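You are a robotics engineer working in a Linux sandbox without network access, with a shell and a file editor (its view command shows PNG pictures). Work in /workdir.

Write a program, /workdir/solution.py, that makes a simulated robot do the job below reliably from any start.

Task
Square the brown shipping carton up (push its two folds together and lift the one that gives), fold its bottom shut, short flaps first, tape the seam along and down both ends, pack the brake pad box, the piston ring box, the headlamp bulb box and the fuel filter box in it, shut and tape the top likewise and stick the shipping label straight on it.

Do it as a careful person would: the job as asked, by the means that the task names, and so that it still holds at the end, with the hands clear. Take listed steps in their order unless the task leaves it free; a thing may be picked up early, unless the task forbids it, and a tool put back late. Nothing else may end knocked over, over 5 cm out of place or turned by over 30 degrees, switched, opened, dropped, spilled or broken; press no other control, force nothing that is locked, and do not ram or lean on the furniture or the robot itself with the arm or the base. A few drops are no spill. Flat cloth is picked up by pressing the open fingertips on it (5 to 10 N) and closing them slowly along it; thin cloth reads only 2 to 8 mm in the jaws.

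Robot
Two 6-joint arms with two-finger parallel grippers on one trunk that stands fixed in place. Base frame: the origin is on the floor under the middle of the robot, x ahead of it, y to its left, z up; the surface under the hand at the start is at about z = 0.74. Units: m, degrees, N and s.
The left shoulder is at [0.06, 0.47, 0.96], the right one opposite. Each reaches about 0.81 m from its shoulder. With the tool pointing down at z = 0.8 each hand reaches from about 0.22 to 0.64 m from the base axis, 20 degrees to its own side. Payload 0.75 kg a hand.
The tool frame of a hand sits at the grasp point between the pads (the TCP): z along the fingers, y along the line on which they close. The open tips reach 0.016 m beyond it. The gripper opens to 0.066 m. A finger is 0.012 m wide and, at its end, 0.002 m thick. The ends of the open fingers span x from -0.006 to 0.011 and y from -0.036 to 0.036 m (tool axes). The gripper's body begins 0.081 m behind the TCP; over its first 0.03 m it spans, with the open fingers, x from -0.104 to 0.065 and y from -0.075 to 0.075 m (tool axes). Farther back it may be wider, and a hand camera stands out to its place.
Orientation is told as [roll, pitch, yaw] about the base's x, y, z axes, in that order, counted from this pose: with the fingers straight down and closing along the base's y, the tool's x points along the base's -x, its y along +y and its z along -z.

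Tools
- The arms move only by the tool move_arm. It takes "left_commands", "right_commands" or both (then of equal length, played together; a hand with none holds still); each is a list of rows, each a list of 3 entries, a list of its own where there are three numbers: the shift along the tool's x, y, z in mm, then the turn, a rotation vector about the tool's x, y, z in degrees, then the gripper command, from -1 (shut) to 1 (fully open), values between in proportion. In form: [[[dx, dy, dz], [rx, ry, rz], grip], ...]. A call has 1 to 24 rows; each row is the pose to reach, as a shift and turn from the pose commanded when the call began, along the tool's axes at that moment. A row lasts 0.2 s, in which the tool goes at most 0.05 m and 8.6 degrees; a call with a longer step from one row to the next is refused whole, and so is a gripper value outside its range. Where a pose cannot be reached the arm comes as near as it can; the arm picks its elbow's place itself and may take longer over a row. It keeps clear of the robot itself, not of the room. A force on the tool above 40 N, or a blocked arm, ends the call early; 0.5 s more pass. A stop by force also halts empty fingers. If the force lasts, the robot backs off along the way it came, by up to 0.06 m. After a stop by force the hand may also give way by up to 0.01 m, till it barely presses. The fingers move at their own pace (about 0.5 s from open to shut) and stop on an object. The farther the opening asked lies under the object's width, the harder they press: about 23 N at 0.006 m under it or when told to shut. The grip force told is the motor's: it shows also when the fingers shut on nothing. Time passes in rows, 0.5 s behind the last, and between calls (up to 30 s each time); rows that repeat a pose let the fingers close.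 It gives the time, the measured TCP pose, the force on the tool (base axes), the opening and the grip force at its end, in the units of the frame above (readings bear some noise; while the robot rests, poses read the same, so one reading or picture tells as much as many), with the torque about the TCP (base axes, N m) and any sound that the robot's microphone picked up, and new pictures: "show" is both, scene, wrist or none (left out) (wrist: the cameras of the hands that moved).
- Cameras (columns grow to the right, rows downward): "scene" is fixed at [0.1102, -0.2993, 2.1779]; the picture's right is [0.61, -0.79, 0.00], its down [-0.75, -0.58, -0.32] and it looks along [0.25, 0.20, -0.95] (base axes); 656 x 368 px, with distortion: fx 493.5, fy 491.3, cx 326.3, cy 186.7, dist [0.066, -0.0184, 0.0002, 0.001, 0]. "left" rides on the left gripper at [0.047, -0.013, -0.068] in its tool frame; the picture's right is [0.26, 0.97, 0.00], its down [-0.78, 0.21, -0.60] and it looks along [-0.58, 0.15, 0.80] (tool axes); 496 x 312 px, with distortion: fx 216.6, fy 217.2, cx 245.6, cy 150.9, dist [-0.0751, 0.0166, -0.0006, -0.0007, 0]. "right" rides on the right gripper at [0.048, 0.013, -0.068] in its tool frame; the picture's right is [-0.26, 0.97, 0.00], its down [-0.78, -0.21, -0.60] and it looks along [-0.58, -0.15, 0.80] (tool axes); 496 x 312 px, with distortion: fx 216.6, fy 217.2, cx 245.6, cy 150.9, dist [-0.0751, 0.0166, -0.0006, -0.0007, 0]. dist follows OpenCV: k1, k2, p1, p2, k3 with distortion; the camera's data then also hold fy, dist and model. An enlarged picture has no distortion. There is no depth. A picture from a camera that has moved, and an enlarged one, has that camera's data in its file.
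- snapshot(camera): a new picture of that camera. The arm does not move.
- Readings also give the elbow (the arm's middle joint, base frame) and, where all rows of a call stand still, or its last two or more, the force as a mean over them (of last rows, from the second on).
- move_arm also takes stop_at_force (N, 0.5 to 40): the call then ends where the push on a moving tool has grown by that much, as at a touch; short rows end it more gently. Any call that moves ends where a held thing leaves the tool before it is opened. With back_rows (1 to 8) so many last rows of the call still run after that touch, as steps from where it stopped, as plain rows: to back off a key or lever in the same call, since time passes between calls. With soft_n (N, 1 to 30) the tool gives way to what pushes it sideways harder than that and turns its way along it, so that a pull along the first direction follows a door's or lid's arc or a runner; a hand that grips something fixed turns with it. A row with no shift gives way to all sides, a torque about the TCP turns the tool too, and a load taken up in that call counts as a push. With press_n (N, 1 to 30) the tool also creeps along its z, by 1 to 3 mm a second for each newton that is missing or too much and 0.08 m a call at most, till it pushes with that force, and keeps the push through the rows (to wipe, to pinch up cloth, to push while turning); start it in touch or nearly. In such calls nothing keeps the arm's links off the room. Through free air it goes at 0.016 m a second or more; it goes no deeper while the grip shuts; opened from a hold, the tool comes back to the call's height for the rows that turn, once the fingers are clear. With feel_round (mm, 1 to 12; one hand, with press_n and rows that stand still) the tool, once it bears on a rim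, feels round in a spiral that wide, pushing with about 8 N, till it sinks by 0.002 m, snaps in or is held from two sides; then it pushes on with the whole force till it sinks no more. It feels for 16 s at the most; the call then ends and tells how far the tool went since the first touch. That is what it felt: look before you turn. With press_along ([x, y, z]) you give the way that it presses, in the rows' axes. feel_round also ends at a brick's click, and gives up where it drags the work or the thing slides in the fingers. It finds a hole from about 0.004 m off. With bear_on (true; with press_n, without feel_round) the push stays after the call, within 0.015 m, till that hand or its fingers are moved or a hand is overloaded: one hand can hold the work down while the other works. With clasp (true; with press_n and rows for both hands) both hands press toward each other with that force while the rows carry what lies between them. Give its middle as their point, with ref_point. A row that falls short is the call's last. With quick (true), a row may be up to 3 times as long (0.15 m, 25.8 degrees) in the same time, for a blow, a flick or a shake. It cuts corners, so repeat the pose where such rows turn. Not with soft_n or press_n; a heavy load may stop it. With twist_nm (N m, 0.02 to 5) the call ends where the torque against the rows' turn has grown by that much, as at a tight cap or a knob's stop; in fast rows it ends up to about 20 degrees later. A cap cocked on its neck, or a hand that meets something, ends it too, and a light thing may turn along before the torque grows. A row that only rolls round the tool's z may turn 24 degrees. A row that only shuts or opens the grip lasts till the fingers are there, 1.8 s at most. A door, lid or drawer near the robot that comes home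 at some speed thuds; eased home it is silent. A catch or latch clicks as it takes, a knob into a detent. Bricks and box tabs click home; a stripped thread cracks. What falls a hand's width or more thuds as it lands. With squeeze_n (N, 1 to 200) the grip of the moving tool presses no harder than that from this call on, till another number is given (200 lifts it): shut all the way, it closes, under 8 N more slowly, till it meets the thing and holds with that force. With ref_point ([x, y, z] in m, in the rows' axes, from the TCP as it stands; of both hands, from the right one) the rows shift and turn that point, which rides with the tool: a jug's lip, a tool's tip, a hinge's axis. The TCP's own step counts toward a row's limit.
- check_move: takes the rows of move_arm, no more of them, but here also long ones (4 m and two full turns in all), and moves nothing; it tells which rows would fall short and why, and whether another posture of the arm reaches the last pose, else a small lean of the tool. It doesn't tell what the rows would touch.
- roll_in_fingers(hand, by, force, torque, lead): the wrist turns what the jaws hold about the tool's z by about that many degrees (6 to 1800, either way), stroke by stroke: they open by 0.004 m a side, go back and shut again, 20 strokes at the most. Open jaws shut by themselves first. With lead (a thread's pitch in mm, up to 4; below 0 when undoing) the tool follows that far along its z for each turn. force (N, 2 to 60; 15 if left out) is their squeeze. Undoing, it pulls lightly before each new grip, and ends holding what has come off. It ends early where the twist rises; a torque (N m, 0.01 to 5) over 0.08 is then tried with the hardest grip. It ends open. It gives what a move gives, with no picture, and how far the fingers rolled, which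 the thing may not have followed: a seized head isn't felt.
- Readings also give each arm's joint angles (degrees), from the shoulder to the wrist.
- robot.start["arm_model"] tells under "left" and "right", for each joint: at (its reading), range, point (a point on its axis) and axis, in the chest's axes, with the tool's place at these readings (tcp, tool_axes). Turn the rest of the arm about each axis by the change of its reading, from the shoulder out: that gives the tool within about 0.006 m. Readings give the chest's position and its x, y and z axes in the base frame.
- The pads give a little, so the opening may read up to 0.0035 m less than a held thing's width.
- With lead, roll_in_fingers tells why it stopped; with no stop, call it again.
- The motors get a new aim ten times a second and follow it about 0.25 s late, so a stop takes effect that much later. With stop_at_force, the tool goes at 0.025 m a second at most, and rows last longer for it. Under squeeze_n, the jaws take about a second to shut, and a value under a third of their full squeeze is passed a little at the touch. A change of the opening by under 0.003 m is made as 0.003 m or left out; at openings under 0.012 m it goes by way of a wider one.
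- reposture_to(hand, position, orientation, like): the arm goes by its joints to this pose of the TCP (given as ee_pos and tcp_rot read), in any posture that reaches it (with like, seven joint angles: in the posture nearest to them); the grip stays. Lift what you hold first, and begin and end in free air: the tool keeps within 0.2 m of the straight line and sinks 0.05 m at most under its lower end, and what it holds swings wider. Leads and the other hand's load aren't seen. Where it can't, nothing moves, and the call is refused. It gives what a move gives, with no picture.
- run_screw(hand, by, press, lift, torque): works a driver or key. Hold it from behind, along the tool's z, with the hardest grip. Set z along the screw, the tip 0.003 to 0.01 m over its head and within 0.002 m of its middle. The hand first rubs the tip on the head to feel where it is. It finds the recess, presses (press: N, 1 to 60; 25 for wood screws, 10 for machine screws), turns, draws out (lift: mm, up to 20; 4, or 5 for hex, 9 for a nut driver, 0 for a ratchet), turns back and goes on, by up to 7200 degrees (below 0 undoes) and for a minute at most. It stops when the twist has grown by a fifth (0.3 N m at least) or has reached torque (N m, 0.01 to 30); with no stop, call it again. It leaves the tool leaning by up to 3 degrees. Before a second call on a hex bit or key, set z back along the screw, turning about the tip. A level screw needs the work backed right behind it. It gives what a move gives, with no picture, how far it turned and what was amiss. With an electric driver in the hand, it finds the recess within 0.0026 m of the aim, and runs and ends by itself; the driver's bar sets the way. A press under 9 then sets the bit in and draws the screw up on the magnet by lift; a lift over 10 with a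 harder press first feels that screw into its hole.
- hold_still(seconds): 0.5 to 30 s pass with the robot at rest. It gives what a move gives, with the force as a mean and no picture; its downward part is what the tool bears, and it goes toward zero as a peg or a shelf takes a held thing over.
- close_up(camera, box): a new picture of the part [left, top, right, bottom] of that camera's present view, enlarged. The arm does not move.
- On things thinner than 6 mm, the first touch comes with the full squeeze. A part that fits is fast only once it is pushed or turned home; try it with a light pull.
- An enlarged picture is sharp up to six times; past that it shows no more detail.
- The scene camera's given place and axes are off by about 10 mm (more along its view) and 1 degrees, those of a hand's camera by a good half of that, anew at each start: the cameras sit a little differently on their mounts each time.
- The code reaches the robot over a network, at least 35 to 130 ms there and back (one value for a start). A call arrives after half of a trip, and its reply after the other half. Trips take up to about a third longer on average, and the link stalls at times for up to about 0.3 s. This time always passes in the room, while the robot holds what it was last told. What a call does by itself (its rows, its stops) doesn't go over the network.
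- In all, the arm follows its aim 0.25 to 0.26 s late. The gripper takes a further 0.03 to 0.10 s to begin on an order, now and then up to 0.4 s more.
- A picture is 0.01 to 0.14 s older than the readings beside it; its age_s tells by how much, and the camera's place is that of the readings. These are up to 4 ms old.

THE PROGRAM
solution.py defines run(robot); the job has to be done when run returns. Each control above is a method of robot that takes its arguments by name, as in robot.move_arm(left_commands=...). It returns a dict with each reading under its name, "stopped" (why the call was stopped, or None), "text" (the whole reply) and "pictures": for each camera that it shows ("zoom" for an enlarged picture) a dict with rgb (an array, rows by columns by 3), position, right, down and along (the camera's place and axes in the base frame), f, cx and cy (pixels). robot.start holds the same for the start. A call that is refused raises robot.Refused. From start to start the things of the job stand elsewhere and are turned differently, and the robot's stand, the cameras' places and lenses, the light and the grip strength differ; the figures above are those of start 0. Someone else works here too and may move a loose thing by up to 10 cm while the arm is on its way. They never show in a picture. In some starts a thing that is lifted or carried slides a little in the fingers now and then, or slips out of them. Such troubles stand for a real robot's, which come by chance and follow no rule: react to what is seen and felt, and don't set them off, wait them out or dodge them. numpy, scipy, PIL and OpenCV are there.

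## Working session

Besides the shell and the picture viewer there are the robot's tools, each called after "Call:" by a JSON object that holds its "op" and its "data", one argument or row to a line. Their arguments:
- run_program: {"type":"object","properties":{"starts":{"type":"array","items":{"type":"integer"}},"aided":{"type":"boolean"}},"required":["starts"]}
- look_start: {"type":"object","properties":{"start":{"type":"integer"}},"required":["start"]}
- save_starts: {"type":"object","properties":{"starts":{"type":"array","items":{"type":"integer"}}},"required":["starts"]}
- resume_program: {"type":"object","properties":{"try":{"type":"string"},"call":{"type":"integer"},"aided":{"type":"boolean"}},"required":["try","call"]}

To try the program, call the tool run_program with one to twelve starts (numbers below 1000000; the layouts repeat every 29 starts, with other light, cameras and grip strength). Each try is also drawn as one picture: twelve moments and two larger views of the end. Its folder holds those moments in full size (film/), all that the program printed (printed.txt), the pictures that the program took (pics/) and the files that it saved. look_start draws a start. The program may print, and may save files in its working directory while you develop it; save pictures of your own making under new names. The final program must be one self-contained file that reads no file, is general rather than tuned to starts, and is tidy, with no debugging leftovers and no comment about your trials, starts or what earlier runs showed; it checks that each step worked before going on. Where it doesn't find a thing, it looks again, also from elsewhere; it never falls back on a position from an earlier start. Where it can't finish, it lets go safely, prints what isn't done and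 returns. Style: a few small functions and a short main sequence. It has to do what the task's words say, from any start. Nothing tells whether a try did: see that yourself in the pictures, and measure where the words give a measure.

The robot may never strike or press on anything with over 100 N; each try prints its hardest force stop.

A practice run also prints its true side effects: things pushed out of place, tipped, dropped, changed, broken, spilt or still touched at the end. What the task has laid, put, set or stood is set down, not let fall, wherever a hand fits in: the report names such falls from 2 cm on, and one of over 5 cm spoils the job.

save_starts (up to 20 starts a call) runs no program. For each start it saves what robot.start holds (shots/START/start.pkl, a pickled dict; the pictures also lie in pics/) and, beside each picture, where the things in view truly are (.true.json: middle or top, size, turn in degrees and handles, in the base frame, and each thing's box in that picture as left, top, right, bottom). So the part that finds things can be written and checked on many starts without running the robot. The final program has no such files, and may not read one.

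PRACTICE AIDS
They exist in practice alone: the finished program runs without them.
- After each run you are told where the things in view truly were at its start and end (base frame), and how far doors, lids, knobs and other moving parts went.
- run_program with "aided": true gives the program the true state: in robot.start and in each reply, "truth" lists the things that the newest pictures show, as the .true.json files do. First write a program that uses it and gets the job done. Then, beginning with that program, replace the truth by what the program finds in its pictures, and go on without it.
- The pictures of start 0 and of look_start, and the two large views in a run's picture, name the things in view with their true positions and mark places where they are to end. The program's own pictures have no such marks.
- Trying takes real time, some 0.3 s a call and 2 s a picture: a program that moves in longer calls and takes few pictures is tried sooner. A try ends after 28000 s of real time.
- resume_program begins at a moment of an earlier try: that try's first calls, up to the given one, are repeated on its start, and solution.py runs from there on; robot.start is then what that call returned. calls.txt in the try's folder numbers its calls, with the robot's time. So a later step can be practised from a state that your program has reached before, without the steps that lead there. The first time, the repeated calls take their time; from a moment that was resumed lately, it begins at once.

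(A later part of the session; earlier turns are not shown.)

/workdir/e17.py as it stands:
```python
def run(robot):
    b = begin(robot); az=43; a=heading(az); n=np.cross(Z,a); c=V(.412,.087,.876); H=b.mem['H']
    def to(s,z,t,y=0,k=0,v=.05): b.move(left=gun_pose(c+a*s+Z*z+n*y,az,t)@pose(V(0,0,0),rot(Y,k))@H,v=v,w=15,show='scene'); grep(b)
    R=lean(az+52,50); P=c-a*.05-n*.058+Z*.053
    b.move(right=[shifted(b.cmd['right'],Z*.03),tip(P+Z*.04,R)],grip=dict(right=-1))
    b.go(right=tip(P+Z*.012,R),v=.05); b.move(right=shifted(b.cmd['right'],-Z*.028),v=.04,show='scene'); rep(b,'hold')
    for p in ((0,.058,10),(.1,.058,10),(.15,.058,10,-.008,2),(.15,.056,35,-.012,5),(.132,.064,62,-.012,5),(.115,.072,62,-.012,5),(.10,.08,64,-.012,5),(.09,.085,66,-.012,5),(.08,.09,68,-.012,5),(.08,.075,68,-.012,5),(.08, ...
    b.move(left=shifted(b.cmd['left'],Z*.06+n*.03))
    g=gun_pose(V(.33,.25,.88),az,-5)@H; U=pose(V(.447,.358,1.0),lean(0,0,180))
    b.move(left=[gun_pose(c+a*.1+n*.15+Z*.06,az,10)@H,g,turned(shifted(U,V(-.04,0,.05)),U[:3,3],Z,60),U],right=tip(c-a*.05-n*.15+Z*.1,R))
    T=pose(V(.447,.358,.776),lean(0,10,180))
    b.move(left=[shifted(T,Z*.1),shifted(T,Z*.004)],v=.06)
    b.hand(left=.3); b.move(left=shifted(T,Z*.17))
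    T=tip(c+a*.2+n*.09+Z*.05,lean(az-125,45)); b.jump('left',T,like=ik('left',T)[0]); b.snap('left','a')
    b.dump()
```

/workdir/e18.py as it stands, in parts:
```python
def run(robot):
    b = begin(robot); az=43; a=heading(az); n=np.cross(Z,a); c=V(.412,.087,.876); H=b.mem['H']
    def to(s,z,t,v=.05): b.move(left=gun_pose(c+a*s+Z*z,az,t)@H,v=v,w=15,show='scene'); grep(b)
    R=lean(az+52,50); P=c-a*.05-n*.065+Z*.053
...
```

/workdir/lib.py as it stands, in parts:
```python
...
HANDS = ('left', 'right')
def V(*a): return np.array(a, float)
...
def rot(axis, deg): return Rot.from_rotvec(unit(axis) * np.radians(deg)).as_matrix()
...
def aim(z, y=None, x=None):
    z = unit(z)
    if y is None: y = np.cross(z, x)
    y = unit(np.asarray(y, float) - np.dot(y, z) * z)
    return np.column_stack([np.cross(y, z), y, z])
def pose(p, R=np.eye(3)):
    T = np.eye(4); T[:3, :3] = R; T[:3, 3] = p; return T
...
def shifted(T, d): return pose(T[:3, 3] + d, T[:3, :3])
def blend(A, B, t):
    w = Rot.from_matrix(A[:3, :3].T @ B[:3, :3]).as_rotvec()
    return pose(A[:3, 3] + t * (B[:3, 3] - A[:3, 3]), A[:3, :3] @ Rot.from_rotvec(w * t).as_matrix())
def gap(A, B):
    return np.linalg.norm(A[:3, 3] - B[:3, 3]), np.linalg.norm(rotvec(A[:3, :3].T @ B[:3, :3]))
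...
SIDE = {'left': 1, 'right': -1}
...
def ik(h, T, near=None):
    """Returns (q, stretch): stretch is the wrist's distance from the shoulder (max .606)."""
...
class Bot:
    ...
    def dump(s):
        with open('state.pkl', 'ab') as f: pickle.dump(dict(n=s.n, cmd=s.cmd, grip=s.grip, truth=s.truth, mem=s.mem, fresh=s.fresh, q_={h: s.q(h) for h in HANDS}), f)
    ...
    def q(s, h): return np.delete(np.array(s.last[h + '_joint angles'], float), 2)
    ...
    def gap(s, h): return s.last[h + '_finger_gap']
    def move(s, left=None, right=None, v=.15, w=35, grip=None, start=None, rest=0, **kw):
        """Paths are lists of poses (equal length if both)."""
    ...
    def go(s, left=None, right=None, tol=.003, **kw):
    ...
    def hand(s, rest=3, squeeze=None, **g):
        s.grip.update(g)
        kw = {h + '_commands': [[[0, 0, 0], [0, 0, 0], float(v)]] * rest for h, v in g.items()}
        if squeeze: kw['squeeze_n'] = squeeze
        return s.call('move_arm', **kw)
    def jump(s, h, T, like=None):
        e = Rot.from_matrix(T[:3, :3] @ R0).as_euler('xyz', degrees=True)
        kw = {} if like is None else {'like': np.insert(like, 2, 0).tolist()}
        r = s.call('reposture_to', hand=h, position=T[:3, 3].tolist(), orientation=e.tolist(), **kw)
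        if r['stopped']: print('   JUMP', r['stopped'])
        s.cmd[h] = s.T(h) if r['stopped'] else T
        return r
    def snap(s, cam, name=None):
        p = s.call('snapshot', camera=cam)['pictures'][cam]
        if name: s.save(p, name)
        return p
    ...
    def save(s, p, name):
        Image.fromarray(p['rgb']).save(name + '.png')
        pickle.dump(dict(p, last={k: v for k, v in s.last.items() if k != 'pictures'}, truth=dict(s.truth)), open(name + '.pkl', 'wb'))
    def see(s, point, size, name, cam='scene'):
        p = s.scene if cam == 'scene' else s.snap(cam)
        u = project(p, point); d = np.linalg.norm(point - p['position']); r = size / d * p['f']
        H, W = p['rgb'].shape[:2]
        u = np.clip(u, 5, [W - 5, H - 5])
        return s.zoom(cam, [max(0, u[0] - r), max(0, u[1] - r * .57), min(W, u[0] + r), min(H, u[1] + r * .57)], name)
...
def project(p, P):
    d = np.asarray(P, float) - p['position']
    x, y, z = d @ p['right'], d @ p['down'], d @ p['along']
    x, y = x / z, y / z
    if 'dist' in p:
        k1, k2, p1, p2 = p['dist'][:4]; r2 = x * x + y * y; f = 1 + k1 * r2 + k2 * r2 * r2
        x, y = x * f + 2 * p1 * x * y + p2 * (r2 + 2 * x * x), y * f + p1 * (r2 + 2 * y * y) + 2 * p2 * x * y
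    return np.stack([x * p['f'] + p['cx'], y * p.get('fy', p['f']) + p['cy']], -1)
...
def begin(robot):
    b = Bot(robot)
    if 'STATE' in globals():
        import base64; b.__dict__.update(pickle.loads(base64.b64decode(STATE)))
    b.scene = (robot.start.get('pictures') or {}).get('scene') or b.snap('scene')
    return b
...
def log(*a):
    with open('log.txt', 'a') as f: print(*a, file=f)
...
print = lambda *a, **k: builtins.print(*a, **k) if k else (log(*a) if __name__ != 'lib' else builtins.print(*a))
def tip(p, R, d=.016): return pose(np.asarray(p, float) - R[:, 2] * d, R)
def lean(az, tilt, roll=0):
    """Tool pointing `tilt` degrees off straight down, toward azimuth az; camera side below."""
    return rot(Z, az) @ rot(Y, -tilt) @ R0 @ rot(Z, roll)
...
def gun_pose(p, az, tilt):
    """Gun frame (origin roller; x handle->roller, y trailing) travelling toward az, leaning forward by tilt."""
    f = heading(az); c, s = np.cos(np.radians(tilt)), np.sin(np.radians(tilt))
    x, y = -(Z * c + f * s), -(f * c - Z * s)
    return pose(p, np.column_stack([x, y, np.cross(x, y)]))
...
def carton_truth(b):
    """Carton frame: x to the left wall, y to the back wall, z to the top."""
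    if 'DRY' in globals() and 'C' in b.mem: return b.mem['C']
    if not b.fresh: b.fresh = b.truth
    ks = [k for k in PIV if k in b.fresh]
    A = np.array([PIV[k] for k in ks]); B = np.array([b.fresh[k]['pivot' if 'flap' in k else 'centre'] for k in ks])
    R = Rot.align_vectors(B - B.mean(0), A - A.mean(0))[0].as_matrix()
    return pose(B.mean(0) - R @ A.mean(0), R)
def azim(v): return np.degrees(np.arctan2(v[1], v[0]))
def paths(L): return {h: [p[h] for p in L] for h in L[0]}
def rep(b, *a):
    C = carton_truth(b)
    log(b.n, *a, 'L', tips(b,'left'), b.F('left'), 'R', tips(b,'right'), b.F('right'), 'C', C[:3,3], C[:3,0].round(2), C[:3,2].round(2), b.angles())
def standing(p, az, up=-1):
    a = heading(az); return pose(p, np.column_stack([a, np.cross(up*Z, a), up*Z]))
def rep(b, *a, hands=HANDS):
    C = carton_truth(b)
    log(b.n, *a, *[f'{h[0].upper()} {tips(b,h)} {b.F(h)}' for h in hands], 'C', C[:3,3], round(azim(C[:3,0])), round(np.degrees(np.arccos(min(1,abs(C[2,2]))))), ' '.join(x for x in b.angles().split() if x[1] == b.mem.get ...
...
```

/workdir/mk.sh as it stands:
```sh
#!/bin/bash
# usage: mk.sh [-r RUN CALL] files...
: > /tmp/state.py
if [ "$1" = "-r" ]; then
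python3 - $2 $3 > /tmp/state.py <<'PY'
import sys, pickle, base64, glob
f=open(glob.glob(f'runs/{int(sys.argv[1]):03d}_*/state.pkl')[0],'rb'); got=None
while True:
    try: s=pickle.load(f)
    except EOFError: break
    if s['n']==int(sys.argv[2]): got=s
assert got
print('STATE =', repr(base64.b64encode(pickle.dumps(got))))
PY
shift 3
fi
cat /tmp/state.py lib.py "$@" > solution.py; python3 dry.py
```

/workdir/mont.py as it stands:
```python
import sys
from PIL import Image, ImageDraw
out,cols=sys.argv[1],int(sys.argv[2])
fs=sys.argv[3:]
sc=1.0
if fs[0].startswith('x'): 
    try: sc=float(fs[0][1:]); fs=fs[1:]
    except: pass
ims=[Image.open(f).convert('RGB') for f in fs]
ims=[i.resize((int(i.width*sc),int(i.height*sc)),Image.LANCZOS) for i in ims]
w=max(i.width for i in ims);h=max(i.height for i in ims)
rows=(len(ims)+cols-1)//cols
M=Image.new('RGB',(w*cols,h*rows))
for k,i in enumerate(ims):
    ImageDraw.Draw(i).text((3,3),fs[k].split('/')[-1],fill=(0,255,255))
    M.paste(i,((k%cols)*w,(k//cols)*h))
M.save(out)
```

```bash
cd /workdir/runs/047*; cat log.txt
```

```text
233 hold L [0.462 0.094 1.142] [-5.9  3.6 -7. ] R [0.424 0.013 0.942] [ 2.1  1.3 17.4] C [0.412 0.087 0.876] 43 0 bbf=90 fbf=90 lbf=90 lw=92 rbf=90
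234 cmd [ 19   0 105] 0 roller [10  6 74] -1 tw [0 0 0] M -0.0 C [0.413 0.088] 43
235 cmd [ 19   0 105] -28 roller [ 8  7 88] -28 tw [0 0 0] M 0.2 C [0.413 0.088] 43
236 cmd [19  0 85] -28 roller [12  7 67] -29 tw [ 0  0 -1] M 0.1 C [0.412 0.087] 43
   NOTE 237 heard: rip
237 cmd [19  1 75] -28 roller [14  6 65] -30 tw [0 0 0] M -0.4 C [0.414 0.087] 43
238 cmd [24  1 68] -28 roller [24  2 66] -34 tw [ 0  0 -3] M -0.7 C [0.414 0.087] 43
   NOTE 239 heard: rip
239 cmd [29  1 60] -28 roller [39 -3 66] -38 tw [ 0  1 -6] M -0.9 C [0.414 0.087] 43
240 cmd [34  2 52] -28 roller [46 -5 66] -39 tw [ 0  1 -6] M -1.2 C [0.414 0.087] 43
241 cmd [39  2 44] -28 roller [54 -5 66] -40 tw [ 0  0 -7] M -1.1 C [0.414 0.087] 43
   NOTE 242 heard: rip
242 cmd [44  3 36] -28 roller [58 -6 67] -40 tw [ 0  0 -7] M -1.0 C [0.415 0.086] 43
243 cmd [59  3 36] -28 roller [74 -6 65] -40 tw [ 0 -1 -7] M -1.4 C [0.415 0.086] 43
244 cmd [59  4 36] -33 roller [73  0 71] -42 tw [ 0 -2 -7] M -0.3 C [0.415 0.085] 42
245 cmd [59  5 36] -38 roller [71 -2 84] -48 tw [ 0 -2 -7] M -0.6 C [0.416 0.084] 43
246 cmd [59  7 36] -43 roller [67 -6 96] -55 tw [ 0 -1 -7] M -1.0 C [0.417 0.083] 43
247 cmd [ 59   1 120] -20 roller [54  8 87] -23 tw [ 0  0 -1] M 0.0 C [0.413 0.087] 43
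   NOTE 249 heard: snap
```

View /workdir/runs/047_start0/a.png

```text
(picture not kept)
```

```bash
cd /workdir
python3 - <<'E'
import re
s=open('/workdir/e17.py').read()
s=s.replace("def to(s,z,t,v=.05): b.move(left=gun_pose(c+a*s+Z*z,az,t)@H,","def to(s,z,t,y=0,k=0,v=.05): b.move(left=gun_pose(c+a*s+Z*z+n*y,az,t)@pose(V(0,0,0),rot(Y,k))@H,")
s=re.sub(r"for p in \(\(0,.058,10\).*?: to\(\*p\)","for p in ((0,.058,10),(.1,.058,10),(.15,.058,10,-.008,2),(.15,.056,35,-.012,5),(.132,.064,62,-.012,5),(.115,.072,62,-.012,5),(.10,.08,64,-.012,5),(.09,.085,66,-.012,5),(.08,.09,68,-.012,5),(.08,.075,68,-.012,5),(.08,.06,68,-.012,5),(.095,.05,55,-.012,5),(.11,.04,40,-.012,5),(.11,.035,25,-.012,5),(.17,.03,20)): to(*p)",s)
open('/workdir/e17.py','w').write(s)
E
./mk.sh -r 35 229 e17.py
```

```text
 dry done
```

Call:
{"op": "resume_program", "data": {
  "try": "035_start0",
  "call": 229,
  "aided": true
}}

```text
start 0: the program ran to its end; ended at 462 s after 27 calls; force stops 0; side effects: none; picture: runs/048_start0/film.png
truly, at the start (base frame, m): brake pad box middle [0.385, -0.308, 0.764], turned -11.0 degrees; brown shipping carton inside top [0.425, 0.125, 0.828], turned -90.0 degrees; piston ring box middle [0.372, -0.407, 0.76], turned -4.0 degrees; headlamp bulb box middle [0.534, -0.327, 0.769], turned -6.0 degrees; fuel filter box middle [0.521, -0.426, 0.768], turned -9.0 degrees; shipping label middle [0.555, 0.522, 0.824], turned -90.0 degrees; brown shipping carton left bottom flap middle [0.38, 0.16, 0.749], turned to 0.0 degrees (shut 90.0, open 0.0); brown shipping carton front bottom flap middle [0.376, 0.125, 0.742], turned to 0.0 degrees (shut 90.0, open 0.0); brown shipping carton left wall middle [0.47, 0.16, 0.749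], turned to 2.0 degrees (shut 90.0, open 0.0); brown shipping carton back bottom flap middle [0.376, -0.045, 0.752], turned to 0.0 degrees (shut 90.0, open 0.0); brown shipping carton back wall middle [0.47, -0.045, 0.752], turned to 178.0 degrees (shut 90.0, open 0.0); brown shipping carton left top flap middle [0.56, 0.16, 0.749], turned to 0.0 degrees (shut 90.0, open 0.0); brown shipping carton front top flap middle [0.564, 0.125, 0.742], turned to 0.0 degrees (shut 90.0, open 0.0); brown shipping carton back top flap middle [0.564, -0.045, 0.752], turned to 0.0 degrees (shut 90.0, open 0.0); spares board middle [0.463, -0.368, 0.75], turned -97.0 degrees; red tape gun middle [0.494, 0.375, 0.778], turned 0.0 degrees
truly, at the end (base frame, m): brown shipping carton middle [0.349, 0.146, 0.876], turned -137.0 degrees; brake pad box middle [0.385, -0.308, 0.764], turned -11.0 degrees; brown shipping carton inside top [0.409, 0.083, 0.921], turned -137.0 degrees; piston ring box middle [0.372, -0.407, 0.76], turned -4.0 degrees; headlamp bulb box middle [0.534, -0.327, 0.769], turned -6.0 degrees; fuel filter box middle [0.521, -0.426, 0.768], turned -9.0 degrees; shipping label middle [0.555, 0.522, 0.824], turned -90.0 degrees; brown shipping carton back wall middle [0.473, 0.025, 0.876], turned to 87.9 degrees (shut 90.0, open 0.0); brown shipping carton back bottom flap middle [0.443, 0.056, 0.927], turned to 90.3 degrees (shut 90.0, open 0.0); brown shipping carton left wall middle [0.499, 0.169, 0.876], turned to 92.1 degrees (shut 90.0, open 0.0); brown shipping carton left bottom flap middle [0.469, 0.138, 0.923], turned to 90.0 degrees (shut 90.0, open 0.0); brown shipping carton right bottom flap middle [0.353, 0.033, 0.923], turned to 90.0 degrees (shut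 90.0, open 0.0); red tape gun middle [0.505, 0.37, 0.778], turned -5.0 degrees; brown shipping carton right wall middle [0.323, 0.002, 0.876], turned to 92.1 degrees (shut 90.0, open 0.0); brown shipping carton left top flap middle [0.499, 0.169, 0.787], turned to 0.0 degrees (shut 90.0, open 0.0); brown shipping carton front bottom flap middle [0.379, 0.115, 0.927], turned to 90.1 degrees (shut 90.0, open 0.0)
truly, parts that move: brown shipping carton left bottom flap turns from 90 (shut) to 0 (open) degrees: 0 at the start, 0 to 90 on the way, 90 at the end; brown shipping carton front bottom flap turns from 90 (shut) to 0 (open) degrees: 0 at the start, 0 to 90.3 on the way, 90.1 at the end; brown shipping carton left wall turns from 90 (shut) to 0 (open) degrees: 2 at the start, 2 to 92.1 on the way, 92.1 at the end; brown shipping carton back bottom flap turns from 90 (shut) to 0 (open) degrees: 0 at the start, 0 to 90.3 on the way, 90.3 at the end; brown shipping carton back wall turns from 90 (shut) to 0 (open) degrees: 178 at the start, 87.9 to 178 on the way, 87.9 at the end; brown shipping carton left top flap turns from 90 (shut) to 0 (open) degrees: 0 at the start, 0 to 0 on the way, 0 at the end; brown shipping carton front top flap turns from 90 (shut) to 0 (open) degrees: 0 at the start, 0 to 0 on the way, 0 at the end; brown shipping carton back top flap turns from 90 (shut) to 0 (open) degrees: 0 at the start, -1.4 to 0.2 on the way, 0.2 at the end
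```

```bash
cd /workdir/runs/048*; cat log.txt
```

```text
233 hold L [0.462 0.094 1.142] [-5.9  3.6 -7. ] R [0.419 0.018 0.942] [ 2.2  1.5 17.4] C [0.412 0.087 0.876] 43 0 bbf=90 fbf=90 lbf=90 lw=92 rbf=90
   NOTE 234 heard: rip
234 cmd [ 0  0 58] 10 roller [-2 -1 65] 8 tw [ 0 -1 -1] M -0.2 C [0.413 0.087] 43
   NOTE 235 heard: rip, rip
235 cmd [99  0 58] 10 roller [81  2 64] 10 tw [ 0 -2  0] M 0.0 C [0.412 0.087] 43
   NOTE 236 heard: rip
236 cmd [149  -7  58] 10 roller [148   7  46] 9 tw [ 0 -3  0] M -0.1 C [0.413 0.086] 43
   NOTE 237 heard: snap
237 cmd [149 -11  56] 35 roller [153   9  36] 33 tw [ 0 -3  0] M -0.4 C [0.413 0.086] 43
238 cmd [131 -11  64] 62 roller [138   6  36] 58 tw [ 0 -3 -1] M -0.6 C [0.413 0.086] 43
239 cmd [114 -11  72] 62 roller [137   6  26] 57 tw [ 0 -3 -3] M -0.7 C [0.413 0.086] 43
   NOTE 240 heard: rip
240 cmd [ 99 -11  80] 64 roller [138   7  21] 54 tw [ 0 -3 -7] M -1.1 C [0.413 0.086] 43
241 cmd [ 89 -11  85] 66 roller [138  18  18] 53 tw [ 1 -6 -9] M -1.1 C [0.413 0.086] 43
242 cmd [ 81 -14  90] 68 roller [141  24  15] 52 tw [  1  -9 -12] M -1.1 C [0.411 0.086] 44
   NOTE 243 heard: rip
243 cmd [ 81 -14  75] 68 roller [142  25   2] 51 tw [  1  -9 -13] M -1.2 C [0.411 0.086] 44
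244 cmd [ 81 -14  60] 68 roller [142  24  -8] 50 tw [  1  -9 -13] M -1.2 C [0.411 0.086] 44
   NOTE 245 heard: snap
245 cmd [ 96 -14  50] 55 roller [145  24 -11] 41 tw [  1  -9 -13] M -0.4 C [0.411 0.086] 44
246 cmd [111 -15  40] 40 roller [154  21  -5] 27 tw [  1  -9 -12] M -0.1 C [0.411 0.086] 44
247 cmd [111 -15  35] 25 roller [168  20   6] 12 tw [  1  -8 -11] M -0.3 C [0.411 0.086] 44
248 cmd [171  -4  30] 20 roller [188   9   8] 13 tw [ 0 -2 -6] M -0.1 C [0.411 0.086] 44
```

View /workdir/runs/048_start0/a.png

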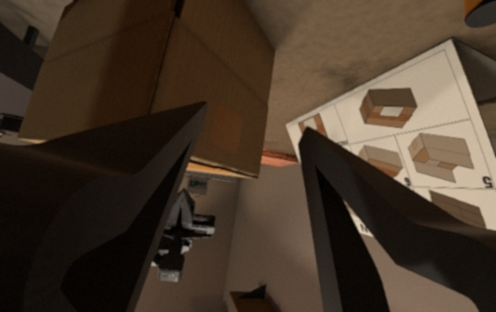

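```bash
cd /workdir; python3 -c "
from PIL import Image
import numpy as np
a=np.array(Image.open('runs/048_start0/a.png').convert('RGB').crop((140,20,300,200)).resize((560,630),Image.BICUBIC)).astype(float)
Image.fromarray(np.clip(a*2.4,0,255).astype('uint8')).resize((400,450)).save('v/m.png')"
```

```text
(no output)
```

View /workdir/v/m.png

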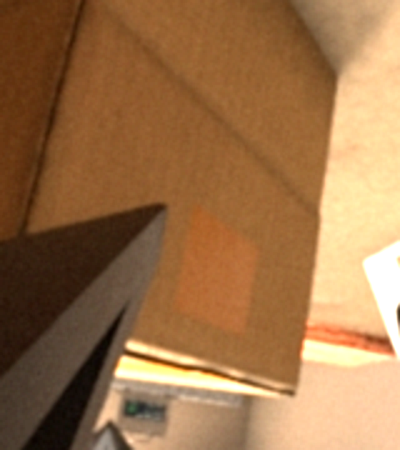

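```bash
cd /workdir; python3 - <<'E'
import re
s=open('/workdir/e17.py').read()
s=re.sub(r"for p in \(\(0,.058,10\).*?: to\(\*p\)","for p in ((0,.058,10),(.1,.058,10),(.145,.06,12,-.008,3),(.15,.08,35,-.016,8),(.145,.07,56,-.016,8),(.115,.07,62,-.016,8),(.10,.078,64,-.016,8),(.092,.082,65,-.016,8),(.092,.068,65,-.016,8),(.092,.054,65,-.016,8),(.092,.085,65,-.016,8),(.092,.095,65,-.016,8),(.092,.105,65,-.016,8),(.092,.115,65,-.016,8),(.092,.125,65,-.016,8),(.12,.13,30,-.016,8),(.17,.1,20)): to(*p)",s)
open('/workdir/e17.py','w').write(s)
E
./mk.sh -r 35 229 e17.py; cat > br.py <<'E'
import sys, numpy as np
from PIL import Image
f=sys.argv[1]; box=tuple(map(int,sys.argv[2].split(','))); k=float(sys.argv[3]); g=float(sys.argv[4]) if len(sys.argv)>4 else 1
im=Image.open(f).convert('RGB').crop(box); im=im.resize((int(im.width*k),int(im.height*k)),Image.BICUBIC)
Image.fromarray(np.clip(np.array(im)*g,0,255).astype('uint8')).save('/workdir/v/m.png')
E
```

```text
   PLAN 250 left  reach3:0.609
   PLAN 251 left  reach0:0.609
 dry done
```

Call:
{"op": "resume_program", "data": {
  "try": "035_start0",
  "call": 229,
  "aided": true
}}

```text
start 0: the program ran to its end; ended at 465 s after 29 calls; force stops 0; side effects: none; picture: runs/049_start0/film.png
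truly, at the start (base frame, m): brake pad box middle [0.385, -0.308, 0.764], turned -11.0 degrees; brown shipping carton inside top [0.425, 0.125, 0.828], turned -90.0 degrees; piston ring box middle [0.372, -0.407, 0.76], turned -4.0 degrees; headlamp bulb box middle [0.534, -0.327, 0.769], turned -6.0 degrees; fuel filter box middle [0.521, -0.426, 0.768], turned -9.0 degrees; shipping label middle [0.555, 0.522, 0.824], turned -90.0 degrees; brown shipping carton left bottom flap middle [0.38, 0.16, 0.749], turned to 0.0 degrees (shut 90.0, open 0.0); brown shipping carton front bottom flap middle [0.376, 0.125, 0.742], turned to 0.0 degrees (shut 90.0, open 0.0); brown shipping carton left wall middle [0.47, 0.16, 0.749], turned to 2.0 degrees (shut 90.0, open 0.0); brown shipping carton back bottom flap middle [0.376, -0.045, 0.752], turned to 0.0 degrees (shut 90.0, open 0.0); brown shipping carton back wall middle [0.47, -0.045, 0.752], turned to 178.0 degrees (shut 90.0, open 0.0); brown shipping carton left top flap middle [0.56, 0.16, 0.749], turned to 0.0 degrees (shut 90.0, open 0.0); brown shipping carton front top flap middle [0.564, 0.125, 0.742], turned to 0.0 degrees (shut 90.0, open 0.0); brown shipping carton back top flap middle [0.564, -0.045, 0.752], turned to 0.0 degrees (shut 90.0, open 0.0); spares board middle [0.463, -0.368, 0.75], turned -97.0 degrees; red tape gun middle [0.494, 0.375, 0.778], turned 0.0 degrees
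truly, at the end (base frame, m): brown shipping carton middle [0.353, 0.148, 0.876], turned -138.0 degrees; brake pad box middle [0.385, -0.308, 0.764], turned -11.0 degrees; brown shipping carton inside top [0.411, 0.084, 0.921], turned -138.0 degrees; piston ring box middle [0.372, -0.407, 0.76], turned -4.0 degrees; headlamp bulb box middle [0.534, -0.327, 0.769], turned -6.0 degrees; fuel filter box middle [0.521, -0.426, 0.768], turned -9.0 degrees; shipping label middle [0.555, 0.522, 0.824], turned -90.0 degrees; brown shipping carton back wall middle [0.474, 0.024, 0.876], turned to 87.9 degrees (shut 90.0, open 0.0); brown shipping carton back bottom flap middle [0.445, 0.056, 0.927], turned to 90.3 degrees (shut 90.0, open 0.0); brown shipping carton left wall middle [0.504, 0.168, 0.876], turned to 92.1 degrees (shut 90.0, open 0.0); brown shipping carton left bottom flap middle [0.473, 0.137, 0.923], turned to 90.0 degrees (shut 90.0, open 0.0); brown shipping carton right bottom flap middle [0.354, 0.034, 0.923], turned to 90.0 degrees (shut 90.0, open 0.0); red tape gun middle [0.504, 0.372, 0.778], turned -5.0 degrees; brown shipping carton right wall middle [0.323, 0.004, 0.876], turned to 92.1 degrees (shut 90.0, open 0.0); brown shipping carton left top flap middle [0.504, 0.168, 0.787], turned to 0.0 degrees (shut 90.0, open 0.0); brown shipping carton front bottom flap middle [0.382, 0.116, 0.927], turned to 90.2 degrees (shut 90.0, open 0.0)
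truly, parts that move: brown shipping carton left bottom flap turns from 90 (shut) to 0 (open) degrees: 0 at the start, 0 to 90 on the way, 90 at the end; brown shipping carton front bottom flap turns from 90 (shut) to 0 (open) degrees: 0 at the start, 0 to 90.3 on the way, 90.2 at the end; brown shipping carton left wall turns from 90 (shut) to 0 (open) degrees: 2 at the start, 2 to 92.1 on the way, 92.1 at the end; brown shipping carton back bottom flap turns from 90 (shut) to 0 (open) degrees: 0 at the start, 0 to 90.3 on the way, 90.3 at the end; brown shipping carton back wall turns from 90 (shut) to 0 (open) degrees: 178 at the start, 87.9 to 178 on the way, 87.9 at the end; brown shipping carton left top flap turns from 90 (shut) to 0 (open) degrees: 0 at the start, 0 to 0 on the way, 0 at the end; brown shipping carton front top flap turns from 90 (shut) to 0 (open) degrees: 0 at the start, 0 to 0 on the way, 0 at the end; brown shipping carton back top flap turns from 90 (shut) to 0 (open) degrees: 0 at the start, -1.4 to 0 on the way, -0.5 at the end
```

```bash
cd /workdir/runs/049*; cat log.txt; python3 ../../br.py a.png 140,20,300,200 2.2 2.4
```

```text
233 hold L [0.462 0.094 1.142] [-5.9  3.6 -7. ] R [0.419 0.018 0.942] [ 2.5  1.7 17.3] C [0.412 0.087 0.876] 43 0 bbf=90 fbf=90 lbf=90 lw=92 rbf=90
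   NOTE 234 heard: rip
234 cmd [-1  0 58] 10 roller [-3  2 65] 8 tw [ 0 -2 -1] M -0.2 C [0.413 0.087] 43
   NOTE 235 heard: rip, rip
235 cmd [99  0 58] 10 roller [83  4 64] 10 tw [ 0 -3  0] M 0.1 C [0.412 0.087] 43
   NOTE 236 heard: rip
236 cmd [144  -7  60] 12 roller [144   8  48] 10 tw [ 0 -3  0] M -0.2 C [0.413 0.087] 43
237 cmd [149 -15  80] 35 roller [150   3  59] 33 tw [ 0 -3  0] M -0.4 C [0.413 0.087] 43
238 cmd [144 -15  70] 56 roller [144   1  47] 54 tw [ 0 -3  0] M -0.5 C [0.413 0.087] 43
   NOTE 239 heard: rip
239 cmd [114 -15  70] 62 roller [137   5  25] 55 tw [ 0 -3 -5] M -0.7 C [0.413 0.087] 43
   NOTE 240 heard: rip
240 cmd [ 99 -15  78] 64 roller [136   7  18] 53 tw [ 0 -4 -8] M -1.0 C [0.413 0.087] 43
241 cmd [ 91 -15  82] 65 roller [138  12  17] 52 tw [ 1 -5 -9] M -1.0 C [0.413 0.087] 43
   NOTE 242 heard: rip
242 cmd [ 91 -15  68] 65 roller [137  16   7] 52 tw [ 1 -6 -9] M -1.1 C [0.413 0.087] 43
243 cmd [ 91 -15  54] 65 roller [137  15  -3] 51 tw [  1  -6 -10] M -1.0 C [0.413 0.087] 43
   NOTE 244 heard: rip
244 cmd [ 91 -15  85] 65 roller [138  14  18] 52 tw [  1  -7 -10] M -1.0 C [0.413 0.087] 43
245 cmd [ 91 -15  95] 65 roller [138  15  22] 52 tw [  1  -7 -10] M -1.0 C [0.413 0.087] 43
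   NOTE 246 heard: rip
246 cmd [ 91 -15 105] 65 roller [138  13  31] 51 tw [  1  -7 -10] M -1.0 C [0.413 0.087] 43
247 cmd [ 91 -15 115] 65 roller [137  13  43] 52 tw [  1  -6 -10] M -1.0 C [0.413 0.087] 43
   NOTE 248 heard: rip
248 cmd [ 91 -15 125] 65 roller [119  14  64] 55 tw [  1  -7 -10] M -0.4 C [0.413 0.087] 43
249 cmd [119 -15 130] 30 roller [138  -3  89] 23 tw [ 0 -2 -7] M -0.1 C [0.413 0.087] 43
250 cmd [169   1 100] 20 roller [187   9  79] 13 tw [ 0 -1 -6] M -0.1 C [0.413 0.087] 43
   PLAN 251 left  reach3:0.609
   NOTE 251 heard: snap
   PLAN 252 left  reach0:0.609
```

View /workdir/v/m.png

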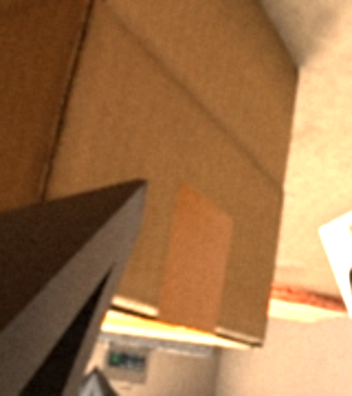

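```bash
cd /workdir
tail -1 runs/049*/calls.txt; cat > e19.py <<'E'
def run(robot):
    b = begin(robot); b.mem['C']=standing(V(.411,.084,.876),42); b.mem['end']='t'
    b.move(left=shifted(b.cmd['left'],Z*.06),show='scene'); C=carton_truth(b); c=C[:3,3]; az=azim(C[:3,0])
    def clasp(c,az,roll,out):
        F=standing(c,az,1)@pose(V(0,0,0),rot(X,roll))
        return {h:F@tip(V(s*(.124+out),0,0),lean(90+90*s,42)) for h,s in SIDE.items()}
    b.hand(left=1,right=1,rest=1)
    P=clasp(c+Z*.09,az,-20,.04)
    for h in HANDS: b.jump(h,P[h],like=ik(h,P[h])[0])
    b.go(**clasp(c,az,-45,.02),v=.1); b.snap('scene'); rep(b,'ready')
    b.move(**clasp(c,az,-45,-.016),v=.05,show='scene'); rep(b,'clasp')
    e=V(.45,.02,.829)
    L=[clasp(c+(e-c)*u+Z*h,az+(90-az)*u,-45+90*u,-.016) for u,h in ((0,.02),(.12,.035),(.25,.05),(.37,.06),(.5,.06),(.62,.06),(.75,.055),(.87,.04),(1,.025),(1,.002))]
    for k in (slice(0,2),slice(2,5),slice(5,9),slice(9,10)):
        b.move(**paths(L[k]),v=.08,w=25,show='scene'); rep(b,'tip')
    b.see(e,.25,'a')
    b.move(**clasp(e,90,45,.03),v=.06); b.move(**clasp(e+Z*.1,90,0,.06),show='scene'); rep(b,'off')
    b.mem['C']=pose(e,np.column_stack([Y,-Z,-X])); C=carton_truth(b); log(C)
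    def pinch(C,back=0): return C@pose(V(-.122,-.01*np.sign(up),.133-.02+back),aim(V(0,-.8*np.sign(up),-1),x=-Y*np.sign(up)))
    up=C[2,1]
    b.hand(right=.2,rest=1)
    T=shifted(pinch(C,.06),V(0,-.02,.06)); b.jump('right',T,like=ik('right',T)[0])
    b.go(right=pinch(C,.05)); b.go(right=pinch(C),v=.08); b.hand(right=-1); rep(b,'pinched',b.gap('right'))
    U=shifted(C,Z*.05); E=standing(V(.40,-.02,.793+.04),85,1); b.mem['C']=shifted(E,-Z*.04)
    b.move(right=pinch(U),v=.08)
    b.move(right=[pinch(shifted(blend(U,E,s),Z*.035*np.sin(s*np.pi))) for s in np.linspace(0,1,9)[1:]],w=30,show='scene'); rep(b,'turned',b.q('right'))
    b.move(right=pinch(shifted(E,-Z*.034)),v=.04,show='scene'); rep(b,'down')
    b.hand(right=0); b.move(right=pinch(shifted(E,-Z*.034),.05),show='scene'); rep(b,'off')
    b.see(E[:3,3],.25,'b')
    b.dump()
E
./mk.sh -r 49 258 e19.py
```

```text
258 464.7 s snapshot
 dry done
```

Call:
{"op": "resume_program", "data": {
  "try": "049_start0",
  "call": 258,
  "aided": true
}}

```text
start 0: the program crashed; ended at 489 s after 19 calls; force stops 0; side effects: spares carton right is still touched; picture: runs/050_start0/film.png
truly, at the start (base frame, m): brake pad box middle [0.385, -0.308, 0.764], turned -11.0 degrees; brown shipping carton inside top [0.425, 0.125, 0.828], turned -90.0 degrees; piston ring box middle [0.372, -0.407, 0.76], turned -4.0 degrees; headlamp bulb box middle [0.534, -0.327, 0.769], turned -6.0 degrees; fuel filter box middle [0.521, -0.426, 0.768], turned -9.0 degrees; shipping label middle [0.555, 0.522, 0.824], turned -90.0 degrees; brown shipping carton left bottom flap middle [0.38, 0.16, 0.749], turned to 0.0 degrees (shut 90.0, open 0.0); brown shipping carton front bottom flap middle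 [0.376, 0.125, 0.742], turned to 0.0 degrees (shut 90.0, open 0.0); brown shipping carton left wall middle [0.47, 0.16, 0.749], turned to 2.0 degrees (shut 90.0, open 0.0); brown shipping carton back bottom flap middle [0.376, -0.045, 0.752], turned to 0.0 degrees (shut 90.0, open 0.0); brown shipping carton back wall middle [0.47, -0.045, 0.752], turned to 178.0 degrees (shut 90.0, open 0.0); brown shipping carton left top flap middle [0.56, 0.16, 0.749], turned to 0.0 degrees (shut 90.0, open 0.0); brown shipping carton front top flap middle [0.564, 0.125, 0.742], turned to 0.0 degrees (shut 90.0, open 0.0); brown shipping carton back top flap middle [0.564, -0.045, 0.752], turned to 0.0 degrees (shut 90.0, open 0.0); spares board middle [0.463, -0.368, 0.75], turned -97.0 degrees; red tape gun middle [0.494, 0.375, 0.778], turned 0.0 degrees
truly, at the end (base frame, m): brown shipping carton middle [0.28, 0.133, 0.876], turned -151.0 degrees; brake pad box middle [0.385, -0.308, 0.764], turned -11.0 degrees; brown shipping carton inside top [0.322, 0.057, 0.921], turned -151.0 degrees; piston ring box middle [0.372, -0.407, 0.76], turned -4.0 degrees; headlamp bulb box middle [0.534, -0.327, 0.769], turned -6.0 degrees; fuel filter box middle [0.521, -0.426, 0.768], turned -9.0 degrees; shipping label middle [0.555, 0.522, 0.824], turned -90.0 degrees; brown shipping carton left wall middle [0.432, 0.117, 0.876], turned to 92.1 degrees (shut 90.0, open 0.0); brown shipping carton left bottom flap middle [0.395, 0.095, 0.923], turned to 89.9 degrees (shut 90.0, open 0.0); brown shipping carton left top flap middle [0.432, 0.117, 0.787], turned to 0.0 degrees (shut 90.0, open 0.0); brown shipping carton back wall middle [0.37, -0.016, 0.876], turned to 87.9 degrees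 (shut 90.0, open 0.0); brown shipping carton front bottom flap middle [0.301, 0.095, 0.927], turned to 90.1 degrees (shut 90.0, open 0.0); brown shipping carton back bottom flap middle [0.349, 0.022, 0.927], turned to 90.1 degrees (shut 90.0, open 0.0); brown shipping carton back top flap middle [0.37, -0.016, 0.783], turned to -0.2 degrees (shut 90.0, open 0.0); red tape gun middle [0.504, 0.372, 0.778], turned -5.0 degrees; brown shipping carton front top flap middle [0.28, 0.133, 0.783], turned to -0.9 degrees (shut 90.0, open 0.0)
truly, parts that move: brown shipping carton left bottom flap turns from 90 (shut) to 0 (open) degrees: 0 at the start, 0 to 90 on the way, 89.9 at the end; brown shipping carton front bottom flap turns from 90 (shut) to 0 (open) degrees: 0 at the start, 0 to 90.3 on the way, 90.1 at the end; brown shipping carton left wall turns from 90 (shut) to 0 (open) degrees: 2 at the start, 2 to 92.1 on the way, 92.1 at the end; brown shipping carton back bottom flap turns from 90 (shut) to 0 (open) degrees: 0 at the start, 0 to 90.3 on the way, 90.1 at the end; brown shipping carton back wall turns from 90 (shut) to 0 (open) degrees: 178 at the start, 87.9 to 178 on the way, 87.9 at the end; brown shipping carton left top flap turns from 90 (shut) to 0 (open) degrees: 0 at the start, 0 to 0 on the way, 0 at the end; brown shipping carton front top flap turns from 90 (shut) to 0 (open) degrees: 0 at the start, -0.9 to 0 on the way, -0.9 at the end; brown shipping carton back top flap turns from 90 (shut) to 0 (open) degrees: 0 at the start, -1.4 to 0 on the way, -0.2 at the end
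Traceback (most recent call last):
  File "solution.py", line 276, in run
    T=shifted(pinch(C,.06),V(0,-.02,.06)); b.jump('right',T,like=ik('right',T)[0])
                                           ~~~~~~^^^^^^^^^^^^^^^^^^^^^^^^^^^^^^^^^
  File "solution.py", line 145, in jump
    r = s.call('reposture_to', hand=h, position=T[:3, 3].tolist(), orientation=e.tolist(), **kw)
  File "solution.py", line 84, in call
    return s.note(getattr(s.robot, name)(**kw))
                  ~~~~~~~~~~~~~~~~~~~~~~^^^^^^
Refused: it found no way there; nothing moved
```

```bash
cd /workdir/runs/050*; cat log.txt; python3 ../../mont.py /workdir/v/m.png 2 x0.7 a.png b.png; tail -1 calls.txt
```

```text
267 ready L [0.518 0.184 0.876] [ 2.2  0.  -2.9] R [ 0.308 -0.011  0.876] [-1.1 -3.3  0.9] C [0.393 0.127 0.876] 25 0 btf=-0 ftf=2 ltf=0 lw=92 rtf=1
   PLAN 268 left  limit5:[  16.   38.   87.   66.   68. -174.]
268 clasp L [0.505 0.182 0.859] [13.5  5.2 -2.8] R [0.32  0.011 0.865] [ -7.3 -12.9   2.9] C [0.369 0.149 0.876] 39 0 btf=-1 ftf=2 ltf=0 lw=92 rtf=1
   PLAN 269 left  limit0:[  16.   38.   87.   66.   68. -174.]
269 tip L [0.502 0.187 0.884] [ 5.3  5.6 -3.6] R [ 0.337 -0.005  0.883] [-2.5  2.9 -3.1] C [0.371 0.136 0.876] 46 0 btf=-1 ftf=2 ltf=0 lw=92 rtf=1
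270 tip L [0.471 0.153 0.905] [-7.9  2.9 -0.5] R [ 0.384 -0.049  0.901] [-3.3 -2.8 -0.3] C [0.324 0.105 0.877] 46 1 btf=-1 ftf=2 ltf=0 lw=92 rtf=1
271 tip L [0.45  0.134 0.848] [-7.   3.3  1. ] R [ 0.447 -0.091  0.844] [-8.6 -3.4  0.7] C [0.325 0.06  0.876] 30 0 btf=-0 ftf=-1 ltf=0 lw=92 rtf=1
272 tip L [0.449 0.134 0.826] [-4.8  3.   2.3] R [ 0.446 -0.091  0.823] [-6.2 -3.8  2.2] C [0.326 0.058 0.876] 30 0 btf=-0 ftf=-1 ltf=0 lw=92 rtf=1
275 off L [0.45  0.208 0.915] [ 7.3 -1.7 -1.7] R [ 0.45  -0.166  0.914] [ 7.4  1.9 -1.8] C [0.326 0.058 0.876] 30 0 btf=-0 ftf=-1 ltf=0 lw=92 rtf=1
[[ 0.865  0.502  0.     0.326]
 [ 0.502 -0.865 -0.     0.058]
 [-0.     0.    -1.     0.876]
 [ 0.     0.     0.     1.   ]]
276 489.2 s move_armTraceback (most recent call last):
  File "/workdir/runs/050_start0/../../mont.py", line 9, in <module>
    ims=[Image.open(f).convert('RGB') for f in fs]
         ~~~~~~~~~~^^^
    fp = builtins.open(filename, "rb")
FileNotFoundError: [Errno 2] No such file or directory: 'b.png'
```

View /workdir/v/m.png

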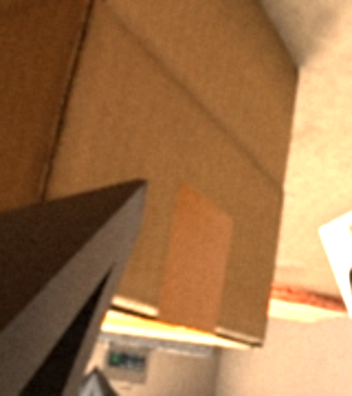

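```bash
cd /workdir/runs/050*; ls film pics | tr '\n' ' '; tail -20 calls.txt | tr '\n' ';'; python3 - <<'E'
import sys; sys.path.insert(0,'/workdir')
from PIL import Image
import glob
fs=sorted(glob.glob('pics/*scene.png'))[:4]
M=Image.new('RGB',(4*330,300))
for i,f in enumerate(fs): M.paste(Image.open(f).crop((150,40,480,340)),(330*i,0))
M.save('/workdir/v/m.png'); print(fs)
E
```

```text
film: 00_414s.png 01_437s.png 02_461s.png 03_465s.png 04_466s.png 05_475s.png 06_478s.png 07_480s.png 08_483s.png 09_484s.png 10_488s.png 11_489s.png  pics: 314_left.json 314_left.png 315_scene.json 315_scene.png 316_scene.json 316_scene.png 323_scene.json 323_scene.png 324_scene.json 324_scene.png 325_scene.json 325_scene.png 326_scene.json 326_scene.png 327_scene.json 327_scene.png 328_scene.json 328_scene.png 329_zoom.json 329_zoom.png 331_scene.json 331_scene.png 257 464.6 s reposture_to;258 464.7 s snapshot;259 464.8 s snapshot;260 465.8 s move_arm;261 466.9 s move_arm;262 468.7 s reposture_to;263 471.5 s reposture_to;264 473.1 s move_arm;265 473.8 s move_arm;266 474.6 s move_arm;267 474.7 s snapshot;268 476.3 s move_arm;269 477.9 s move_arm;270 480.5 s move_arm;271 483.5 s move_arm;272 484.5 s move_arm;273 484.6 s close_up;274 486.1 s move_arm;275 488.2 s move_arm;276 489.2 s move_arm;['pics/315_scene.png', 'pics/316_scene.png', 'pics/323_scene.png', 'pics/324_scene.png']
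```

View /workdir/v/m.png

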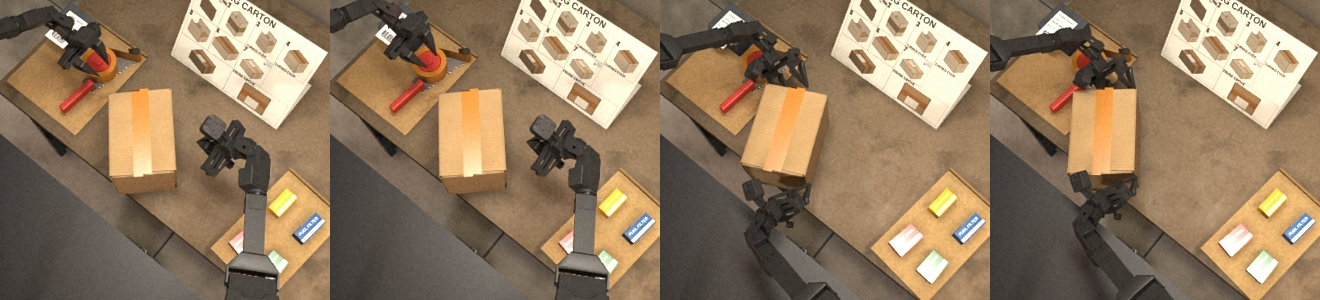

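```bash
cd /workdir; python3 - <<'E'
from lib import *
import json,glob
for s in range(29):
    st=pickle.load(open(f'shots/{s}/start.pkl','rb')); p=st['pictures']['scene']
    print(s,p['position'].round(2) if hasattr(p['position'],'round') else p['position'],'f',round(p['f']),'el',round(np.degrees(np.arctan2(p['position'][2]-.8,np.hypot(p['position'][0]-.42,p['position'][1]-.02)))),'ctr',project(p,V(.42,.02,.85)).round(),'L',np.round(st['left_ee_pos'],2),'ch',np.round(st['chest position'],3)[2])
from PIL import Image
M=Image.new('RGB',(5*328,6*184))
for s in range(29): M.paste(Image.open(f'shots/{s}/pics/000_scene.png').resize((328,184),Image.LANCZOS),((s%5)*328,(s//5)*184))
M.save('v/m.png')
E
```

```text
0 [ 0.11 -0.3   2.18] f 494 el 72 ctr [304. 190.] L [0.33 0.12 1.02] ch 0.96
1 [-0.09 -0.13  2.15] f 494 el 69 ctr [311. 206.] L [0.32 0.14 1.02] ch 0.96
2 [ 0.2  -0.09  1.88] f 494 el 77 ctr [296. 191.] L [0.35 0.04 0.99] ch 0.96
3 [ 0.09 -0.15  1.88] f 477 el 71 ctr [278. 167.] L [ 0.35 -0.    0.96] ch 0.96
4 [ 0.22 -0.18  1.84] f 494 el 75 ctr [293. 192.] L [0.28 0.08 1.05] ch 0.96
5 [ 0.17 -0.78  1.5 ] f 408 el 40 ctr [309. 120.] L [0.34 0.1  1.04] ch 0.96
6 [ 0.27 -0.39  1.85] f 382 el 67 ctr [250. 157.] L [0.28 0.05 1.07] ch 0.96
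7 [ 0.01 -0.21  2.16] f 494 el 71 ctr [295. 196.] L [0.29 0.04 1.04] ch 0.96
8 [ 0.21 -0.07  1.86] f 430 el 78 ctr [303. 202.] L [0.32 0.14 1.03] ch 0.96
9 [ 0.22 -0.31  1.83] f 355 el 69 ctr [279. 156.] L [0.28 0.06 1.04] ch 0.96
10 [-0.01 -0.11  1.8 ] f 469 el 66 ctr [269. 171.] L [0.28 0.06 1.08] ch 0.96
11 [ 0.07 -0.16  1.98] f 420 el 72 ctr [271. 207.] L [0.33 0.11 1.04] ch 0.96
12 [ 0.   -0.25  2.17] f 494 el 70 ctr [313. 183.] L [0.33 0.13 1.03] ch 0.96
13 [ 0.1  -0.31  1.86] f 478 el 67 ctr [230. 147.] L [ 0.35 -0.    0.96] ch 0.96
14 [-0.09  0.1   2.13] f 494 el 69 ctr [287. 208.] L [0.35 0.02 0.96] ch 0.96
15 [-0.12 -1.3   2.13] f 494 el 43 ctr [321. 137.] L [ 0.28 -0.05  0.96] ch 0.96
16 [ 0.26 -0.26  1.85] f 324 el 73 ctr [318. 175.] L [0.38 0.18 0.99] ch 0.96
17 [ 0.2  -0.17  1.87] f 389 el 75 ctr [286. 175.] L [0.28 0.09 1.06] ch 0.96
18 [ 0.2  -0.16  1.9 ] f 494 el 75 ctr [271. 187.] L [0.35 0.07 0.99] ch 0.96
19 [ 0.09 -0.08  1.87] f 494 el 72 ctr [276. 195.] L [0.34 0.08 1.02] ch 0.96
20 [0.26 0.07 1.87] f 468 el 81 ctr [304. 214.] L [0.34 0.1  0.98] ch 0.96
21 [ 0.05 -0.43  2.17] f 485 el 67 ctr [270. 142.] L [0.35 0.01 0.99] ch 0.96
22 [ 0.23 -0.17  1.88] f 324 el 76 ctr [323. 170.] L [0.35 0.23 1.02] ch 0.96
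23 [0.17 0.03 1.86] f 419 el 77 ctr [346. 157.] L [0.32 0.15 1.01] ch 0.96
24 [ 0.08 -0.29  1.89] f 494 el 67 ctr [242. 176.] L [0.34 0.07 1.03] ch 0.96
25 [ 0.13 -0.09  2.3 ] f 494 el 78 ctr [302. 201.] L [0.34 0.08 1.  ] ch 0.96
26 [ 0.19 -0.14  1.89] f 480 el 76 ctr [259. 188.] L [0.35 0.04 0.96] ch 0.96
27 [ 0.21 -0.39  1.93] f 410 el 68 ctr [310. 197.] L [0.38 0.17 1.  ] ch 0.96
28 [ 0.14 -0.03  1.82] f 494 el 75 ctr [327. 243.] L [0.32 0.14 1.02] ch 0.96
```

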